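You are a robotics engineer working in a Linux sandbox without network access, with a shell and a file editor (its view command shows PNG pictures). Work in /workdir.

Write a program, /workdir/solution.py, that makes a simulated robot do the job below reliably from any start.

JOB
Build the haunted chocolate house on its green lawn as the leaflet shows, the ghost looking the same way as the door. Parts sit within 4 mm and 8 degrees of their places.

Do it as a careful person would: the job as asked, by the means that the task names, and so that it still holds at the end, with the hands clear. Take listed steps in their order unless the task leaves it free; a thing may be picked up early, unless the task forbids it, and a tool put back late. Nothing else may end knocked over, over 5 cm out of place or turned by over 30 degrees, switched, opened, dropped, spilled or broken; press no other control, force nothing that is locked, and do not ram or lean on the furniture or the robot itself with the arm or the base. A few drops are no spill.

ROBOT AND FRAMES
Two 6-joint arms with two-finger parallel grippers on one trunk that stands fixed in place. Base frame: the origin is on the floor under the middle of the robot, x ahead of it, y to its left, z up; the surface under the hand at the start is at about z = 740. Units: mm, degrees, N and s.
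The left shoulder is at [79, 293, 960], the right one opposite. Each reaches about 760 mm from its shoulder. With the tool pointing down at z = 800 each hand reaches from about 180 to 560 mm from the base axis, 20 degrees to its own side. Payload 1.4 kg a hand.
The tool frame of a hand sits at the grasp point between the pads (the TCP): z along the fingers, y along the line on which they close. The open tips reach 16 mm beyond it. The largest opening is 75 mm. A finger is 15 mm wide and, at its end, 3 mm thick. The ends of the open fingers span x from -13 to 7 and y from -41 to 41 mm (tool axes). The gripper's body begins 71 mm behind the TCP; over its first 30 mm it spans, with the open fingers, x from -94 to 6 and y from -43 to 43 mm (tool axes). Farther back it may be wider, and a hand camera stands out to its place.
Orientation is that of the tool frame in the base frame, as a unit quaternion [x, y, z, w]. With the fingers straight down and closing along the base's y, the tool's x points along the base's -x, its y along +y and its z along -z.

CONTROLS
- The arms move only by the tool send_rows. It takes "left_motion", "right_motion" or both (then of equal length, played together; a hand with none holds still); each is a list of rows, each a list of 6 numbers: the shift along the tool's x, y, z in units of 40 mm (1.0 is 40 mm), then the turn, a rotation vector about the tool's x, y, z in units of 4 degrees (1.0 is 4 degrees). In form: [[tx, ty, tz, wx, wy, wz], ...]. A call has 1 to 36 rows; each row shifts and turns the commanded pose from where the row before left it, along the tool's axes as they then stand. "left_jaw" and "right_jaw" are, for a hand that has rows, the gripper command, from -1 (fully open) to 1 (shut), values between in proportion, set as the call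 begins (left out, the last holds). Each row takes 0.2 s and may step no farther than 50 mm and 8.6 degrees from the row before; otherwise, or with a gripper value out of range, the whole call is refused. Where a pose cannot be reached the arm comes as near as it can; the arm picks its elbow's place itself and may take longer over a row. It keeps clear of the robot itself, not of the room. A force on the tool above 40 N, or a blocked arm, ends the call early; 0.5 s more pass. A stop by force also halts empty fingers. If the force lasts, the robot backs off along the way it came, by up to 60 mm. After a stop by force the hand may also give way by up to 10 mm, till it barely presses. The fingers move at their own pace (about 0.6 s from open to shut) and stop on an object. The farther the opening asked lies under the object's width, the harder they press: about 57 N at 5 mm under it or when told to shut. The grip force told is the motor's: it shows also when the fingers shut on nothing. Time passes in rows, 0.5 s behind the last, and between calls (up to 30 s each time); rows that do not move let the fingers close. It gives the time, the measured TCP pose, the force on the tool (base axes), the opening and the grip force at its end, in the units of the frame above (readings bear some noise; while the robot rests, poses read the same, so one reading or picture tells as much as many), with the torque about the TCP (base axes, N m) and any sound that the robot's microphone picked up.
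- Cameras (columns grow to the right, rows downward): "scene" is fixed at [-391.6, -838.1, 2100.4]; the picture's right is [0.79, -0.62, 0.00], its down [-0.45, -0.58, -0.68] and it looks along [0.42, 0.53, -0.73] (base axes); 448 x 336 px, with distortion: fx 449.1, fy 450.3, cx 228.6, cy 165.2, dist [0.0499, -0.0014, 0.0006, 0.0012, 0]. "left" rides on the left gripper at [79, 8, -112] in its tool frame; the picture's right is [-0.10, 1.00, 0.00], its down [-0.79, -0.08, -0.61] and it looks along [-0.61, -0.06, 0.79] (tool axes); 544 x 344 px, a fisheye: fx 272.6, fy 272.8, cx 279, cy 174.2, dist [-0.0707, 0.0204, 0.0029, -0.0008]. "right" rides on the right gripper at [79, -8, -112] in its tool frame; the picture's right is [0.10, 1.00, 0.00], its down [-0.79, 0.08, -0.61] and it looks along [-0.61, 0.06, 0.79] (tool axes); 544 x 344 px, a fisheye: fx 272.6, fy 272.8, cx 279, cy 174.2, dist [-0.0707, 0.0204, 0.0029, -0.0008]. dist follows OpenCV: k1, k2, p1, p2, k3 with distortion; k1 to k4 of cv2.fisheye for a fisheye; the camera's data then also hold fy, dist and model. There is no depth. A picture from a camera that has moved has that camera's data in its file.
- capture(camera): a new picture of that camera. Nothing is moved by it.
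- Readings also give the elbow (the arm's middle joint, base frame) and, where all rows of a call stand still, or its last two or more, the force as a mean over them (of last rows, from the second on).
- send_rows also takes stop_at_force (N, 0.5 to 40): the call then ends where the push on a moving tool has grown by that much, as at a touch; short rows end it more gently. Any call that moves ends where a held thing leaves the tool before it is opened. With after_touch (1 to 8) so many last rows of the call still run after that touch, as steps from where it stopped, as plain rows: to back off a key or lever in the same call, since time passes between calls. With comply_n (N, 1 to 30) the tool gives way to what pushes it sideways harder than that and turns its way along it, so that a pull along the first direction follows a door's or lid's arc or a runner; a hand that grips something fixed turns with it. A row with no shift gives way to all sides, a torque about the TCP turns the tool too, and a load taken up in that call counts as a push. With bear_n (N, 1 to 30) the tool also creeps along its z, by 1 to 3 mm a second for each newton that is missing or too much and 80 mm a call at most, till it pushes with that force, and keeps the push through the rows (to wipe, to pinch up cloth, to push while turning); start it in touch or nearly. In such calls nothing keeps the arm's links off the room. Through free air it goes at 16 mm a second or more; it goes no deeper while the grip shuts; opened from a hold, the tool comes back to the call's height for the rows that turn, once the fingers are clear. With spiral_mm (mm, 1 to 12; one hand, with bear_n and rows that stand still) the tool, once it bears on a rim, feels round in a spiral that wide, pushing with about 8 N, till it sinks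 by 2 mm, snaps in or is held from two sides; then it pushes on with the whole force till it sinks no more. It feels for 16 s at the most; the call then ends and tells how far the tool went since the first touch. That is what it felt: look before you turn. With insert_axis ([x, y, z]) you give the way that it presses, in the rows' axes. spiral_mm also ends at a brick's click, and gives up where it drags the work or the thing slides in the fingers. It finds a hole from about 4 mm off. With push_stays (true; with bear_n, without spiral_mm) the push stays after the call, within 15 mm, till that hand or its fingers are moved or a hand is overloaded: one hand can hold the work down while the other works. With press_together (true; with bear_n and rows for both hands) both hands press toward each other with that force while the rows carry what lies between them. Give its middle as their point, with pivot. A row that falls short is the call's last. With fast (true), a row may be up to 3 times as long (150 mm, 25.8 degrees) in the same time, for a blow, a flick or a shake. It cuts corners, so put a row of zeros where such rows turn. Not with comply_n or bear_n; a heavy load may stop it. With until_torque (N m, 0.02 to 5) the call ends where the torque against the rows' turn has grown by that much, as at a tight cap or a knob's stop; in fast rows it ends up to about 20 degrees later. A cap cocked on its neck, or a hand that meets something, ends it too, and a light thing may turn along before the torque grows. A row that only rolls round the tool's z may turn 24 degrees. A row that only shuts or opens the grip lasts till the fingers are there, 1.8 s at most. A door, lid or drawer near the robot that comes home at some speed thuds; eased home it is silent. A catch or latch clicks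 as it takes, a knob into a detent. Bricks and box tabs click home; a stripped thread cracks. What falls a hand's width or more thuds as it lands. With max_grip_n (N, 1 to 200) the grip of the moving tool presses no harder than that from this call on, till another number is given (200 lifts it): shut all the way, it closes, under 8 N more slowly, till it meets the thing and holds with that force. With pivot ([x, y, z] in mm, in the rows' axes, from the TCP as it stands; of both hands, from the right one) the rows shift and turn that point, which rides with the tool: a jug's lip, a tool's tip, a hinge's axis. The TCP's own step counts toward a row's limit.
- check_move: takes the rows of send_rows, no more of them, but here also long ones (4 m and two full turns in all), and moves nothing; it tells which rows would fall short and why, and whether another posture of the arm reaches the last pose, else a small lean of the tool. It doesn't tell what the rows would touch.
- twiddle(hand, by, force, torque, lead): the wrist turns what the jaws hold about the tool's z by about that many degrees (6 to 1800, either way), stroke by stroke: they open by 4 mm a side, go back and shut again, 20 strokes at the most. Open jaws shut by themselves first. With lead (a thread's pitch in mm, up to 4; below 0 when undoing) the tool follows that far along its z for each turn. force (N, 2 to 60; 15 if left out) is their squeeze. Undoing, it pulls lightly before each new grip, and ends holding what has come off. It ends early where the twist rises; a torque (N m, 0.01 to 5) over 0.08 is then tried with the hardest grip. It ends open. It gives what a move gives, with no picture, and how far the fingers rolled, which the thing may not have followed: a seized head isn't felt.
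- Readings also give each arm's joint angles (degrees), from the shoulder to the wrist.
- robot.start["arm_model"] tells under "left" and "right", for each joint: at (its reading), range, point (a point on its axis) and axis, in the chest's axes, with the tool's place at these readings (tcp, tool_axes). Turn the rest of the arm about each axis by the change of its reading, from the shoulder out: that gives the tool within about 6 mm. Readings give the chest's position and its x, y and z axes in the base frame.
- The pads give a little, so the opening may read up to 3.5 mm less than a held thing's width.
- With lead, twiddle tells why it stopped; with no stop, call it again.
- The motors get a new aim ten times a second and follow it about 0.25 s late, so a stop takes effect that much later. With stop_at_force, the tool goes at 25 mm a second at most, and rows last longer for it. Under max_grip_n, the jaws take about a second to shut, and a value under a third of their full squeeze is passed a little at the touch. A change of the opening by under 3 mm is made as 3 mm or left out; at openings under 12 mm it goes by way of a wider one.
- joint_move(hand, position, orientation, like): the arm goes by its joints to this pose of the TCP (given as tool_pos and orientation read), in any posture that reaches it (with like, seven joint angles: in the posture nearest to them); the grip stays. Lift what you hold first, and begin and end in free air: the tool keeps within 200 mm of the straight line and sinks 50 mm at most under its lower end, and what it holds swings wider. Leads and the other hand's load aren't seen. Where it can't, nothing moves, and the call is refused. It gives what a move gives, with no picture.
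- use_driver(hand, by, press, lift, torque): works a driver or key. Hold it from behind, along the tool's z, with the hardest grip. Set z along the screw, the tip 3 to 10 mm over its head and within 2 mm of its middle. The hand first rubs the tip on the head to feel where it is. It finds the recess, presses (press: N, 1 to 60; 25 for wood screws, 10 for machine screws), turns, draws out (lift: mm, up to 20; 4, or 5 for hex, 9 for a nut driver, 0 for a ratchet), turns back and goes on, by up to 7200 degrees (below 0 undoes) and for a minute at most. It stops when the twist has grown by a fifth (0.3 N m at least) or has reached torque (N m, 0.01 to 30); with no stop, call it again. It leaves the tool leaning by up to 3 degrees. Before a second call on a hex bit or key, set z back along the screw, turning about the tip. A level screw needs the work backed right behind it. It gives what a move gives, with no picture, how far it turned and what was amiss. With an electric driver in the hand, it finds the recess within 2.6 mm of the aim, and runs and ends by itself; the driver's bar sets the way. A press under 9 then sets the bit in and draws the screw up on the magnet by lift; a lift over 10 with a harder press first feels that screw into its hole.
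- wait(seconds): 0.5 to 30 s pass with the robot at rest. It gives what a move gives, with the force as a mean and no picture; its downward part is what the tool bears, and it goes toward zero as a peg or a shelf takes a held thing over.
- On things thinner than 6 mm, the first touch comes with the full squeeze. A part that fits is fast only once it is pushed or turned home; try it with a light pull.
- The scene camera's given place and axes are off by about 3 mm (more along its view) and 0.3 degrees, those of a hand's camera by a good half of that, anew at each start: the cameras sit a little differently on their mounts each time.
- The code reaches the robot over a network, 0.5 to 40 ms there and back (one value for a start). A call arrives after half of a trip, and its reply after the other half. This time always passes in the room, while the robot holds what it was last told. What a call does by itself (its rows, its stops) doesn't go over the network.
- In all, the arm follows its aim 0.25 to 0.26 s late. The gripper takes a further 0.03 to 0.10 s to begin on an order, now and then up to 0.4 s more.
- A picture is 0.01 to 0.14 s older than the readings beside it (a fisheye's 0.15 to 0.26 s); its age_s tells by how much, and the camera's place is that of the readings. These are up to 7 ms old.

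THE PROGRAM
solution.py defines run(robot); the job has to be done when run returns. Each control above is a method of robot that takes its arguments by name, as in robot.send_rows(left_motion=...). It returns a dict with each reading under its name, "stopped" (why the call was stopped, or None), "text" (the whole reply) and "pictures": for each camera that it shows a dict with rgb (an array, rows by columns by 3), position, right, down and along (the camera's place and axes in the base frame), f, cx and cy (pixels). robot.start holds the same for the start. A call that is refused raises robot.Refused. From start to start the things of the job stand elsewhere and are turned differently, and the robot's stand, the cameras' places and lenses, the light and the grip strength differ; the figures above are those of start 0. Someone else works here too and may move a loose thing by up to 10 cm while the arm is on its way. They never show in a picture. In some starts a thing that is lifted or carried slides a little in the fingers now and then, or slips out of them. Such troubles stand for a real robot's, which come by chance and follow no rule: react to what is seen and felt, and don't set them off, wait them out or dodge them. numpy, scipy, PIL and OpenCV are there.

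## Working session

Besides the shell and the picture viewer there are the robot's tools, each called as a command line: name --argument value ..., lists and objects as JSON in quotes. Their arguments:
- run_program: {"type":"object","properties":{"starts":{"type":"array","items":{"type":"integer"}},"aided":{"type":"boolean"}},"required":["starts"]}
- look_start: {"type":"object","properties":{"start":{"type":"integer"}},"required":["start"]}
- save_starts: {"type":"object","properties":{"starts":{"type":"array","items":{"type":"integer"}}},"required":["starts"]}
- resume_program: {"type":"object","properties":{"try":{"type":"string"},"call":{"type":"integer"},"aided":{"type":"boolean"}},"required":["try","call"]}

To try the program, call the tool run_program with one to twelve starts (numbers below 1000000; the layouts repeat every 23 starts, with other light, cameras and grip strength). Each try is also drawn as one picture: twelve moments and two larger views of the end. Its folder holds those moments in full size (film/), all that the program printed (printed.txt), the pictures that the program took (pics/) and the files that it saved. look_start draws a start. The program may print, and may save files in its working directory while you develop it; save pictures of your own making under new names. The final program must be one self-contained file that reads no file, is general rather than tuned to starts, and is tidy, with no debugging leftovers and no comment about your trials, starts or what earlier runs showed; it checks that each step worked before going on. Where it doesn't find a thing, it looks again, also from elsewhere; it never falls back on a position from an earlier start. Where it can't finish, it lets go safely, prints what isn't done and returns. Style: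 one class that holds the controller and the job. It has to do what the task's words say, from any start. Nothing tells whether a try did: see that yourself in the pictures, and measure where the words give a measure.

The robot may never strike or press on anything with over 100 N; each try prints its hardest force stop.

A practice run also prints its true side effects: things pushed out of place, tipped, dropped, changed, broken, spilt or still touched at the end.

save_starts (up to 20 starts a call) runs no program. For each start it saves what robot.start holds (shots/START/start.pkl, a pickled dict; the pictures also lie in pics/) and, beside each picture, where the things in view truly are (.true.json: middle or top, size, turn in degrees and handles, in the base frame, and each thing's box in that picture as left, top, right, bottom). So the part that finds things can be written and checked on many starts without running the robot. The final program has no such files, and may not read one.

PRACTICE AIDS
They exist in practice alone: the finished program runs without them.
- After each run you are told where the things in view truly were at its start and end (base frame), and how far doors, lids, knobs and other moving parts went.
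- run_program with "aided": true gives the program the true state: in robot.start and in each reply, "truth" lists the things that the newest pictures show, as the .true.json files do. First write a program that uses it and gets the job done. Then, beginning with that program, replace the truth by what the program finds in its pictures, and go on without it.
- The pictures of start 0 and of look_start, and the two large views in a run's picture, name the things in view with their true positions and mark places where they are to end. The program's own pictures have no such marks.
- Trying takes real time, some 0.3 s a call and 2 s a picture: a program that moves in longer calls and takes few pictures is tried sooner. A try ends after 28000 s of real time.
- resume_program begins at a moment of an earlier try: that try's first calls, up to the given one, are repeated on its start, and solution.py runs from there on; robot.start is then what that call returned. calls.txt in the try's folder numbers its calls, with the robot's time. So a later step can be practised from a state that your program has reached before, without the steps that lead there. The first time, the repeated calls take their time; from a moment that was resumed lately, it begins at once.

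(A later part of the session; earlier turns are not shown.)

```bash
cd /workdir && wc src/*.py && cat src/p1.py
```

```text
   179    798   7405 src/dev.py
   456   2911  22344 src/p1.py
   552   3664  31776 src/p2.py
   365   2451  21674 src/p3.py
   424   2471  22476 src/p4.py
  1976  12295 105675 total
"""Builds the haunted chocolate house on its lawn.

The hand cameras match outlines of the parts' models to their pictures. One Kalman filter
keeps the places of all things together with the errors of both arms, so that a held part
and its hole are known relative to each other. Units: mm, degrees, N.
"""
import functools
import itertools
from types import SimpleNamespace as Record

import cv2
import numpy as np
from scipy import ndimage
from scipy.interpolate import BPoly
from scipy.spatial import ConvexHull
from scipy.spatial.transform import Rotation

# ---------------------------------------------------------------- poses

X, Y, Z = range(3)
TABLE, OPEN = 740.0, 75.0
DOWN = np.diag([-1.0, 1.0, -1.0, 1.0])


def turn(axis, degrees):
    angle = np.radians(degrees)
    pose = np.tile(np.eye(4), np.shape(angle) + (1, 1))
    i, j = (axis + 1) % 3, (axis + 2) % 3
    pose[..., i, i] = pose[..., j, j] = np.cos(angle)
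    pose[..., j, i] = np.sin(angle)
    pose[..., i, j] = -np.sin(angle)
    return pose


def shift(x=0.0, y=0.0, z=0.0):
    pose = np.eye(4)
    pose[:3, 3] = x, y, z
    return pose


def as_pose(step):
    """The pose made by a shift and a rotation vector (six numbers)."""
    pose = shift(*step[:3])
    pose[:3, :3] = Rotation.from_rotvec(step[3:], degrees=True).as_matrix()
    return pose


def as_step(pose):
    return np.r_[pose[:3, 3], Rotation.from_matrix(pose[:3, :3]).as_rotvec(degrees=True)]


def between(start, end):
    """The end pose in the start pose's frame."""
    return np.linalg.inv(start) @ end


def apply(pose, points):
    return points @ np.swapaxes(pose[..., :3, :3], -1, -2) + pose[..., None, :3, 3]


def adjoint(pose):
    """Carries a small step from a pose's own frame into the frame that it is given in."""
    matrix = np.zeros((6, 6))
    matrix[:3, :3] = matrix[3:, 3:] = pose[:3, :3]
    matrix[:3, 3:] = np.radians(np.cross(pose[:3, 3], pose[:3, :3].T).T)
    return matrix


def length(vectors):
    return np.linalg.norm(vectors, axis=-1)


def unit(vectors):
    return vectors / (length(vectors)[..., None] + 1e-12)


# ---------------------------------------------------------------- arms

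SIDE = {'left': 1.0, 'right': -1.0}
OTHER = {'left': 'right', 'right': 'left'}
LOWER = np.array([-148.0, -88.0, 24.0, -88.0, 2.0, -118.0])
UPPER = np.array([173.0, 118.0, 175.0, 88.0, 178.0, 118.0])
JOINT_AXES = (Z, Y, Y, Y, X, Z)
UPPER_ARM, FOREARM, WRIST = 264.0, (245.0, 60.0), 74.0
WRIST_TO_TOOL = shift(-44.0, 0.0, -166.3) @ DOWN
CAMERA_PLACE = np.array([79.0, 7.7, -112.4])


def joint_signs(hand):
    return np.array([-SIDE[hand], 1, 1, 1, SIDE[hand], SIDE[hand]])


def arm_frames(hand, joints):
    """The frames of the six joints and of the tool."""
    angles = (np.asarray(joints) - [0, 0, 90, 90, 90, 0]) * joint_signs(hand)
    links = (shift(60, 300 * SIDE[hand], 960), shift(20), shift(z=UPPER_ARM),
             shift(FOREARM[0], 0, FOREARM[1]), shift(z=-WRIST), np.eye(4))
    frames = [np.eye(4)]
    for k, (link, axis) in enumerate(zip(links, JOINT_AXES)):
        frames.append(frames[-1] @ link @ turn(axis, angles[..., k]))
    return frames[1:] + [frames[-1] @ WRIST_TO_TOOL]


def arm_joints(hand, tool):
    """The joint angles for tool poses, elbow up; NaN beyond reach."""
    side = SIDE[hand]
    wrist = tool @ np.linalg.inv(WRIST_TO_TOOL)
    x, y, z = np.moveaxis(wrist[..., :3, 3] - [60, 300 * side, 960], -1, 0)
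    heading = np.degrees(np.arctan2(y, x))
    local = turn(Z, -heading) @ wrist
    swing = np.degrees(np.arcsin(np.clip(-local[..., 1, 2], -1, 1)))
    pitch = np.arctan2(local[..., 0, 2], local[..., 2, 2])
    roll = np.degrees(np.arctan2(local[..., 1, 0], local[..., 1, 1]))
    out, up = np.hypot(x, y) - 20 + WRIST * np.sin(pitch), z + WRIST * np.cos(pitch)
    a, b, c = UPPER_ARM, np.hypot(*FOREARM), np.hypot(out, up)
    with np.errstate(invalid='ignore'):
        shoulder = np.degrees(np.arctan2(out, up) - np.arccos((a * a + c * c - b * b) / (2 * a * c)))
        elbow = np.degrees(np.arccos((c * c - a * a - b * b) / (2 * a * b)) + np.arctan2(*FOREARM[::-1]))
    return np.stack([-side * heading, shoulder, elbow, np.degrees(pitch) - shoulder - elbow + 180,
                     90 + side * swing, side * roll], -1)


def joint_room(joints):
    """Degrees left to the nearest joint limit; negative beyond reach. A stretched arm bends its wrist less far."""
    wrist = 74 + 0.21 * joints[..., 2] - joints[..., 3]
    return np.nan_to_num(np.minimum(np.minimum(joints - LOWER, UPPER - joints).min(-1), wrist), nan=-99.0)


# ---------------------------------------------------------------- pictures

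# A shade is a brightness, red over green and blue over green, as logarithms less the table's.
# Each colour runs from its shade in the dark to its shade in the light, with a spread about that line.
COLOURS = {
    'table': ((-0.70, 0.04, -0.03), (0.08, -0.01, 0.01), (0.12, 0.025, 0.04)),
    'wood': ((-1.05, 0.14, -0.15), (-0.15, 0.05, 0.04), (0.15, 0.03, 0.06)),
    'green': ((-1.25, -0.70, -0.20), (-0.40, -0.60, 0.02), (0.17, 0.075, 0.06)),
    'moss': ((-1.90, -0.65, -0.25), (-1.20, -0.72, -0.20), (0.25, 0.14, 0.14)),
    'hole': ((-1.65, -0.62, -0.16), (-0.55, -0.16, 0.27), (0.42, 0.10, 0.09)),
    'grey': ((-1.40, 0.05, -0.04), (-0.10, -0.21, 0.33), (0.36, 0.045, 0.055)),
    'brown': ((-1.90, 0.30, -0.25), (-0.70, 0.06, 0.20), (0.22, 0.07, 0.13)),
    'yellow': ((-1.60, 0.18, -1.00), (-0.55, 0.06, -1.05), (0.20, 0.06, 0.24)),
    'orange': ((-1.30, 0.56, -1.05), (-0.18, 0.36, -0.22), (0.18, 0.05, 0.15)),
    'purple': ((-0.92, 0.23, 0.88), (-0.22, 0.02, 0.70), (0.20, 0.06, 0.16)),
    'cream': ((-0.55, -0.01, 0.03), (0.32, -0.14, 0.23), (0.14, 0.025, 0.035)),
    'paper': ((-0.15, -0.15, 0.27), (0.35, -0.17, 0.30), (0.12, 0.025, 0.035)),
    'black': ((-1.70, -0.08, 0.18), (-0.85, -0.16, 0.31), (0.20, 0.045, 0.08)),
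}
COLOUR = {name: index for index, name in enumerate(COLOURS)}
DARK, LIGHT, BLUR = np.array(list(COLOURS.values()), np.float32).transpose(1, 0, 2)
COLOUR_VOLUME = BLUR.prod(1) * (1 + length((LIGHT - DARK) / BLUR) / 2.5)
TO_SHADES = np.array([[1 / 3, 1, 0], [1 / 3, -1, -1], [1 / 3, 0, 1]], np.float32)
LAWN_TINT = np.array([0, -0.22, -0.03], np.float32)
CONTRAST = np.array([0.25, 0.07, 0.10], np.float32)


def shades(rgb):
    return np.log(rgb + 6.0) @ TO_SHADES


def likeness(shade, colour):
    """From 1 for a colour's own shades down to 0 far from them."""
    offset, run = (shade - DARK[colour]) / BLUR[colour], (LIGHT[colour] - DARK[colour]) / BLUR[colour]
    share = (np.einsum('...k,...k', offset, run) / (run * run).sum(-1)).clip(0, 1)
    offset = offset - share[..., None] * run
    return 1 / (1 + np.einsum('...k,...k', offset, offset) / 12)


def bend(lens, angle):
    k, square = lens['dist'], angle * angle
    return 1 + square * (k[0] + square * (k[1] + square * (k[2] + square * k[3])))


def to_pixels(lens, points):
    radius = np.hypot(points[..., 0], points[..., 1]) + 1e-9
    angle = np.minimum(np.arctan2(radius, points[..., 2]), 1.6)
    scale = (angle * bend(lens, angle) / radius)[..., None]
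    return points[..., :2] * scale * (lens['f'], lens['fy']) + (lens['cx'], lens['cy'])


def to_rays(lens, pixels):
    flat = (pixels - (lens['cx'], lens['cy'])) / (lens['f'], lens['fy'])
    angle = radius = length(flat)
    for _ in range(4):
        angle = radius / bend(lens, angle)
    return np.concatenate([unit(flat) * np.sin(angle)[..., None], np.cos(angle)[..., None]], -1)


def sample(image, pixels):
    """An image's values at a table of pixels."""
    return cv2.remap(image, pixels.astype(np.float32), None, cv2.INTER_LINEAR, borderMode=cv2.BORDER_REPLICATE)


# ---------------------------------------------------------------- models of the things

def box(xs, ys, zs):
    return np.array(list(itertools.product(xs, ys, zs)), float)


def plate(outline, front=-4.0, back=4.0, x=0.0):
    """An upright plate from the right half of its outline (x, z)."""
    return np.array([(x + side * u, y, z) for u, z in outline for side in (-1, 1) for y in (front, back)], float)


def lathe(profile, x=0.0, y=0.0, sides=20):
    """A round body from its profile (radius, z)."""
    angles = np.arange(sides) * 2 * np.pi / sides
    grow = 1 + (np.pi / sides) ** 2 / 3
    return np.array([(x + r * grow * np.cos(a), y + r * grow * np.sin(a), z) for r, z in profile for a in angles])


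def arc(radius, z, angles=(0, 22.5, 45, 67.5, 90), height=None):
    return [(radius * np.cos(a), z + (height or radius) * np.sin(a)) for a in np.radians(angles)]


def model(*bodies, marks=()):
    """Joins convex bodies and flat marks on them, each given as (corners, colour)."""
    planes, firsts, edges, faces, owners = [], [], [], [], []
    pieces = list(bodies) + list(marks)
    for index, (corners, _) in enumerate(pieces):
        hull = ConvexHull(corners)
        own, face = np.unique(np.round(hull.equations, 5), axis=0, return_inverse=True)
        face = face.ravel() + len(planes)
        firsts.append(len(planes))
        planes.extend(own)
        for i, k in itertools.product(range(len(face)), range(3)):
            if face[i] < face[hull.neighbors[i, k]]:
                edges.append(corners[np.delete(hull.simplices[i], k)])
                faces.append((face[i], face[hull.neighbors[i, k]]))
                owners.append(index)
    corners = np.vstack([corners for corners, _ in bodies])
    middle = (corners.min(0) + corners.max(0)) / 2
    planes, edges, faces = np.array(planes), np.array(edges), np.array(faces)
    across = length(np.abs(edges[:, 1] - edges[:, 0]) - [0, 8, 0]) < 0.01
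    centred = np.c_[planes[:, :3], planes @ np.r_[middle, 1]].astype(np.float32)
    return Record(walls=np.split(centred, firsts[1:])[:len(bodies)], half=(corners.max(0) - middle).astype(np.float32),
                  planes=planes, firsts=firsts, edges=edges, faces=faces, owners=np.array(owners),
                  sharp=across & (planes[faces, :3].prod(1).sum(1) < 0.85), thin=np.ptp(corners, axis=0).argmin(),
                  colours=np.array([COLOUR[colour] for _, colour in pieces]), bodies=len(bodies), pieces=pieces,
                  corners=corners, middle=middle, radius=length(corners - middle).max())


def slot(x, y, size_x, size_y, top):
    return box((x - size_x / 2, x + size_x / 2), (y - size_y / 2, y + size_y / 2), (top - 0.1, top + 0.02)), 'hole'


def socket(x, y, radius):
    return lathe([(radius, 15.9), (radius, 16.02)], x, y), 'hole'


def window(x, sill, top):
    return plate([(9.2, sill)] + arc(9.2, top - 9), -4.9, 4.9, x), 'yellow'


def gripper_bodies(gap, grow=0.0):
    """The gripper's body and its fingers in the tool frame, the two tips last, grown on their outer sides."""
    sections = ((-68, -92, 12, 24), (-45, -50, 11, 17), (-15, -27, 9, 6), (16 + grow, -8, 7, 3))
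    bodies = [box((-94, 6 + 4 * grow), (-43 - grow, 43 + grow), (-100, -70 + 3 * grow))]
    for pair, side in itertools.product(zip(sections, sections[1:]), (-1, 1)):
        bodies.append(np.vstack([box((back, front + grow), side * (gap / 2 + np.array([0, thick + grow])), [z])
                                 for z, back, front, thick in pair]))
    return bodies


def dark(bodies):
    return model(*[(body, 'black') for body in bodies])


@functools.lru_cache(maxsize=None)
def gripper(gap):
    return dark(gripper_bodies(gap, 2.0))


def tab(half_width, colour='brown'):
    return plate([(half_width, 0), (half_width, 10)]), colour


def peg(radius, colour, height=10.0):
    return lathe([(radius, 0), (radius, height)]), colour


def roof_slope(side):
    outline = [(0, 58.7), (0, 65.5), (68, 3.7), (64.6, 0)]
    return np.array([(side * x, y, z) for x, z in outline for y in (-56, 56)], float), 'purple'


GABLE = (plate([(55, 9.5), (55, 68), (0, 118)]), 'brown'), tab(40)
MODELS = {
    'lawn': model(
        (box((-140, 140), (-100, 100), (0, 6)), 'grey'), (box((-125, 125), (-85, 85), (6, 15.98)), 'moss'),
        marks=[(box((-125, 125), (-85, 85), (15.9, 16)), 'green'),
               slot(-25, 63, 81, 9, 16), slot(-25, -19, 81, 9, 16), slot(-76, 22, 9, 53, 16), slot(26, 22, 9, 53, 16),
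               slot(-96, -60, 27, 9, 16), slot(-54, -60, 27, 9, 16),
               socket(88, -48, 14.5), socket(28, -56, 11.5), socket(80, 32, 20.5)]),
    'block': model((box((-65, 65), (-115, 115), (0, 18)), 'wood')),
    'leaflet': model((np.vstack([plate([(210, 0)], -96.5, -94), plate([(210, 265)], 94, 96.5)]), 'paper')),
    'side wall': model((plate([(36, 9.5), (36, 64)]), 'brown'), tab(26),
                       marks=[window(-16, 25, 52), window(16, 25, 52)]),
    'moon gable': model(*GABLE, marks=[(plate(arc(20, 64, range(-90, 91, 18)), -4.6, 4.6), 'cream')]),
    'door gable': model(*GABLE, marks=[window(-35.5, 31, 56), window(35.5, 31, 56), window(0, 69, 92),
                                       (plate([(14, 11)] + arc(14, 38), -6.6, -4), 'orange')]),
    'tombstone': model((plate([(15, 9.5)] + arc(15, 29)), 'grey'), tab(13, 'grey')),
    'roof': model(roof_slope(-1), roof_slope(1), (box((-9.6, 9.6), (-9.6, 9.6), (59, 91.8)), 'brown')),
    'tower': model((lathe([(19.9, 0), (19.9, 118)]), 'brown')),
    'spire': model((lathe([(22.8, 9), (22.8, 19), (1.6, 64.5)]), 'purple'), peg(13.5, 'purple', 9)),
    'ghost': model((lathe([(16.8, 9.5), (15, 20)]), 'cream'),
                   (lathe([(15, 20)] + arc(13.6, 43, height=15)), 'cream'), peg(14, 'cream')),
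    'pumpkin': model((lathe([(13.8, 10), (16.7, 14), (18.7, 19)] + arc(19.5, 25, range(0, 81, 20), 17.5)), 'orange'),
                     peg(11, 'orange'), (lathe([(2.3, 39), (2.3, 46)], sides=8), 'green')),
    'fingertips': dark([tip - [0.7, 0, 1.5] for tip in gripper_bodies(OPEN)[-2:]]),
}


def first_hits(shape, pose, rays):
    """How far rays from the origin run till they meet a model at a pose, and the piece that they meet."""
    depth, piece = np.full(len(rays), np.inf), np.zeros(len(rays), int)
    middle = apply(pose, shape.middle)[0]
    near = np.flatnonzero(length(middle - np.maximum(rays @ middle, 0)[:, None] * rays) < shape.radius + 1)
    if len(near):
        normals = shape.planes[:, :3] @ pose[:3, :3].T
        rate = rays[near] @ normals.T + 1e-12
        reach = (normals @ pose[:3, 3] - shape.planes[:, 3]) / rate
        enter = np.maximum.reduceat(np.where(rate < 0, reach, 0.0), shape.firsts, axis=1)
        leave = np.minimum.reduceat(np.where(rate > 0, reach, np.inf), shape.firsts, axis=1)
        enter[enter >= leave] = np.inf
        depth[near], piece[near] = enter.min(1), enter.argmin(1)
    return depth, piece


def contour(shape, pose, lens, spacing=4.0):
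    """Points on the outlines of a model's pieces and on a plate's corners, with their pixels and outward normals."""
    eye = np.linalg.inv(pose)[:, 3]
    sight = unit(eye[:3] - shape.edges.mean(1))
    slant = (shape.planes[shape.faces, :3] * sight[:, None]).sum(-1)
    crease = shape.sharp & (slant > 0.08).all(1)
    glancing = ((np.abs(shape.planes[shape.faces, Y]) > 0.999) & (slant > 0.01) & (slant < 0.14)).any(1)
    glancing |= (shape.owners >= shape.bodies) & (np.abs(sight[:, shape.thin]) < 0.25)
    shown = np.flatnonzero(((slant.prod(1) < 0) | crease) & ~glancing)
    ends = to_pixels(lens, apply(pose, shape.edges[shown]))
    counts = np.minimum(length(ends[:, 1] - ends[:, 0]) / spacing * np.where(shape.sharp[shown], 2, 1), 60)
    counts = np.diff(np.floor(np.r_[0.5, 0.5 + np.cumsum(counts)])).astype(int)
    edge = np.repeat(shown, counts)
    share = (np.arange(len(edge)) - np.repeat(np.cumsum(counts) - counts, counts) + 0.5) / np.repeat(counts, counts)
    share = np.where(shape.sharp[edge], 0.12 + 0.76 * share, share)
    along = shape.edges[edge, 1] - shape.edges[edge, 0]
    points = shape.edges[edge, 0] + share[:, None] * along
    outward = unit(shape.planes[shape.faces[edge], :3].sum(1))
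    pixels, ahead, outside = to_pixels(lens, apply(pose, np.stack([points, points + 0.05 * unit(along),
                                                                   points + 0.05 * outward])))
    normals = unit(ahead - pixels)[:, ::-1] * [1, -1]
    normals *= np.where(((outside - pixels) * normals).sum(1) < 0, -1, 1)[:, None]
    return points, pixels, normals, shape.owners[edge], crease[edge]


def pixel_rates(lens, pose, points):
    """How the points' pixels move with a small step of their frame: points by 2 by 6."""
    moved = np.stack([pose @ as_pose(step) for step in 0.02 * np.eye(6)])
    return (to_pixels(lens, apply(moved, points)) - to_pixels(lens, apply(pose, points))).transpose(1, 2, 0) / 0.02


def find_edges(view, pixels, normals, inner, outer, reach):
    """Searches along the normals for the step from the inner to the outer colour (-1: any other).

    Returns how far out it lies and how well it shows, from 0 to 1.
    """
    offsets = np.arange(-reach - 2, reach + 2.1, 0.5)
    line = pixels[:, None] + offsets[:, None] * normals[:, None]
    across = (normals[:, ::-1] * [1, -1])[:, None]
    rgb = sum(sample(view.rgb, line + side * across) for side in (-1, 0, 1)) / 3
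    shade = shades(rgb) - view.table
    inside, outside = shade[:, :-8], shade[:, 8:]
    step = (shade[:, 2:-6] - shade[:, 6:-2]) / CONTRAST
    fits_inside, fits_outside = (np.max([likeness(side - share * LAWN_TINT, colour[:, None]) for share in (0, 1, 2)], 0)
                                 for side, colour in ((inside, inner), (outside, outer)))
    fits_outside = np.where(outer[:, None] >= 0, fits_outside ** 2, 1 - 0.8 * likeness(outside, inner[:, None]) ** 3)
    strength = np.maximum((step * unit((inside - outside) / CONTRAST)).sum(-1), 0)
    peak = np.zeros(strength.shape, bool)
    peak[:, 1:-1] = (strength[:, 1:-1] >= strength[:, :-2]) & (strength[:, 1:-1] > strength[:, 2:])
    quality = peak * fits_inside ** 2 * fits_outside * strength ** 2 / (strength ** 2 + 1.0)
    best = (quality * np.exp(-0.4 * (offsets[4:-4] / reach) ** 2)).argmax(1)
    rows = np.arange(len(best))
    window = rgb[rows[:, None], best[:, None] + np.arange(9)]
    direction = (step[rows, best] / CONTRAST) @ TO_SHADES.T / (window.mean(1) + 6)
    slope = np.maximum(-np.diff((window * direction[:, None]).sum(-1)), 0) ** 2 + 1e-12
    return offsets[best + 4] + slope @ np.arange(-1.75, 2, 0.5) / slope.sum(1), quality[rows, best]


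# ---------------------------------------------------------------- clearances

def skin(corners, spacing):
    """Points all over a convex body, on its edges first."""
    shape = dark([corners])
    points = [np.linspace(a, b, int(2 * length(b - a) / spacing) + 2) for a, b in shape.edges]
    for a, b, c in corners[ConvexHull(corners).simplices]:
        count = int(2 * max(length(b - a), length(c - a)) / spacing) + 1
        points.append(a + np.array([(i, j) for i in range(count) for j in range(count - i)]) @ [b - a, c - a] / count)
    points = np.vstack(points)
    return np.vstack([corners, points[np.unique(points // spacing, axis=0, return_index=True)[1]]])


def hand_balls():
    """Balls that cover the shut hand: middle, radius, and which way each goes as the fingers open."""
    balls = [(-44, 0, z, 30, 0) for z in (-120, -150, -180)] + [(x, 0, -130, 12, 0) for x in (0, 20, 40, 60)]
    balls += [(*corner, 11, 0) for corner in box((80, 96), (-13, 13), (-132, -116))]
    for index, body in enumerate(gripper_bodies(0.0)):
        side = np.sign(body[:, 1].mean()) if index else 0
        balls += [(*point, 0, side) for point in skin(body, 7 if body[:, 2].max() > 0 else 12)]
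    return np.array(balls)


HAND = hand_balls()
HAND_BACK = HAND[HAND[:, 3] > 0]
SKINS = {kind: np.vstack([skin(corners, 10) for corners, _ in shape.pieces[:shape.bodies]])
         for kind, shape in MODELS.items() if kind != 'leaflet'}
ROBOT_SLAB = dark([box((-80, 165), (-440, 440), (795, 868))])
LEAFLET_SPACE = dark([np.vstack([plate([(250, 0)], -100, 130), plate([(250, 270)], 92, 130)])])
UNSEEN_SPACE = dark([box((150, 900), (-700, 800), (TABLE, 875))])
# From the table's near edge: the drop before it, and the back corners, which hold other people's things.
DROP = dark([box((-400, 0), (-700, 800), (TABLE - 200, TABLE + 200))])
BACK_CORNERS = dark([box((450, 800), ys, (TABLE, 905)) for ys in ((-800, -290), (520, 900))])
# The upper arm, the forearm, the wrist and the back of the hand, by the numbers of their frames.
LINKS = {1: dark([box((-50, 50), (-55, 55), (-40, 300))]), 2: dark([box((-45, 290), (-50, 50), (-45, 105))]),
         3: dark([box((-45, 80), (-45, 45), (-120, 40))]),
         6: dark([box((-78, -10), (-34, 34), (-215, -100)), box((-10, 105), (-26, 26), (-145, -105))])}
UNSEEN_LEAFLET = dark([box((640, 1000), (-700, 800), (TABLE, 1010))])
WORK_AREA = (150, 800), (-470, 640)
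FAR, NO_LOAD = 70.0, np.zeros((0, 3))


def distances(obstacles, points):
    """How far points lie from the nearest obstacle (a model with its pose), up to FAR."""
    columns = np.ascontiguousarray(points.reshape(-1, 3).T, np.float32)
    nearest = np.full(columns.shape[1], FAR, np.float32)
    low, high = columns.min(1), columns.max(1)
    for shape, pose in obstacles:
        middle = apply(pose, shape.middle)[0]
        if length(middle - middle.clip(low, high)) < shape.radius + FAR:
            local = pose[:3, :3].T.astype(np.float32) @ (columns - middle[:, None].astype(np.float32))
            near = np.flatnonzero((np.abs(local) < shape.half[:, None] + FAR).all(0))
            local = local[:, near]
            for planes in shape.walls:
                nearest[near] = np.minimum(nearest[near], (planes[:, :3] @ local + planes[:, 3:]).max(0))
    return nearest.reshape(points.shape[:-1])


def hand_room(tools, gap, obstacles, load=NO_LOAD):
    """The room that the table and the obstacles leave about a hand and its load at each of these poses."""
    points = apply(tools, np.vstack([HAND[:, :3] + HAND[:, 4:] * [0, gap / 2, 0], load]))
    room = np.minimum(distances(obstacles, points), points[..., 2] - TABLE)
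    return (room - np.r_[HAND[:, 3], np.zeros(len(load))]).min(-1)


def rim(shape):
    """Points about 15 mm apart round a model's foot."""
    x, y, _ = shape.corners.max(0)
    corners = np.array([(x, y, 0), (-x, y, 0), (-x, -y, 0), (x, -y, 0), (x, y, 0)])
    return np.vstack([np.linspace(a, b, int(length(b - a) / 15) + 2)[1:] for a, b in zip(corners, corners[1:])])
```

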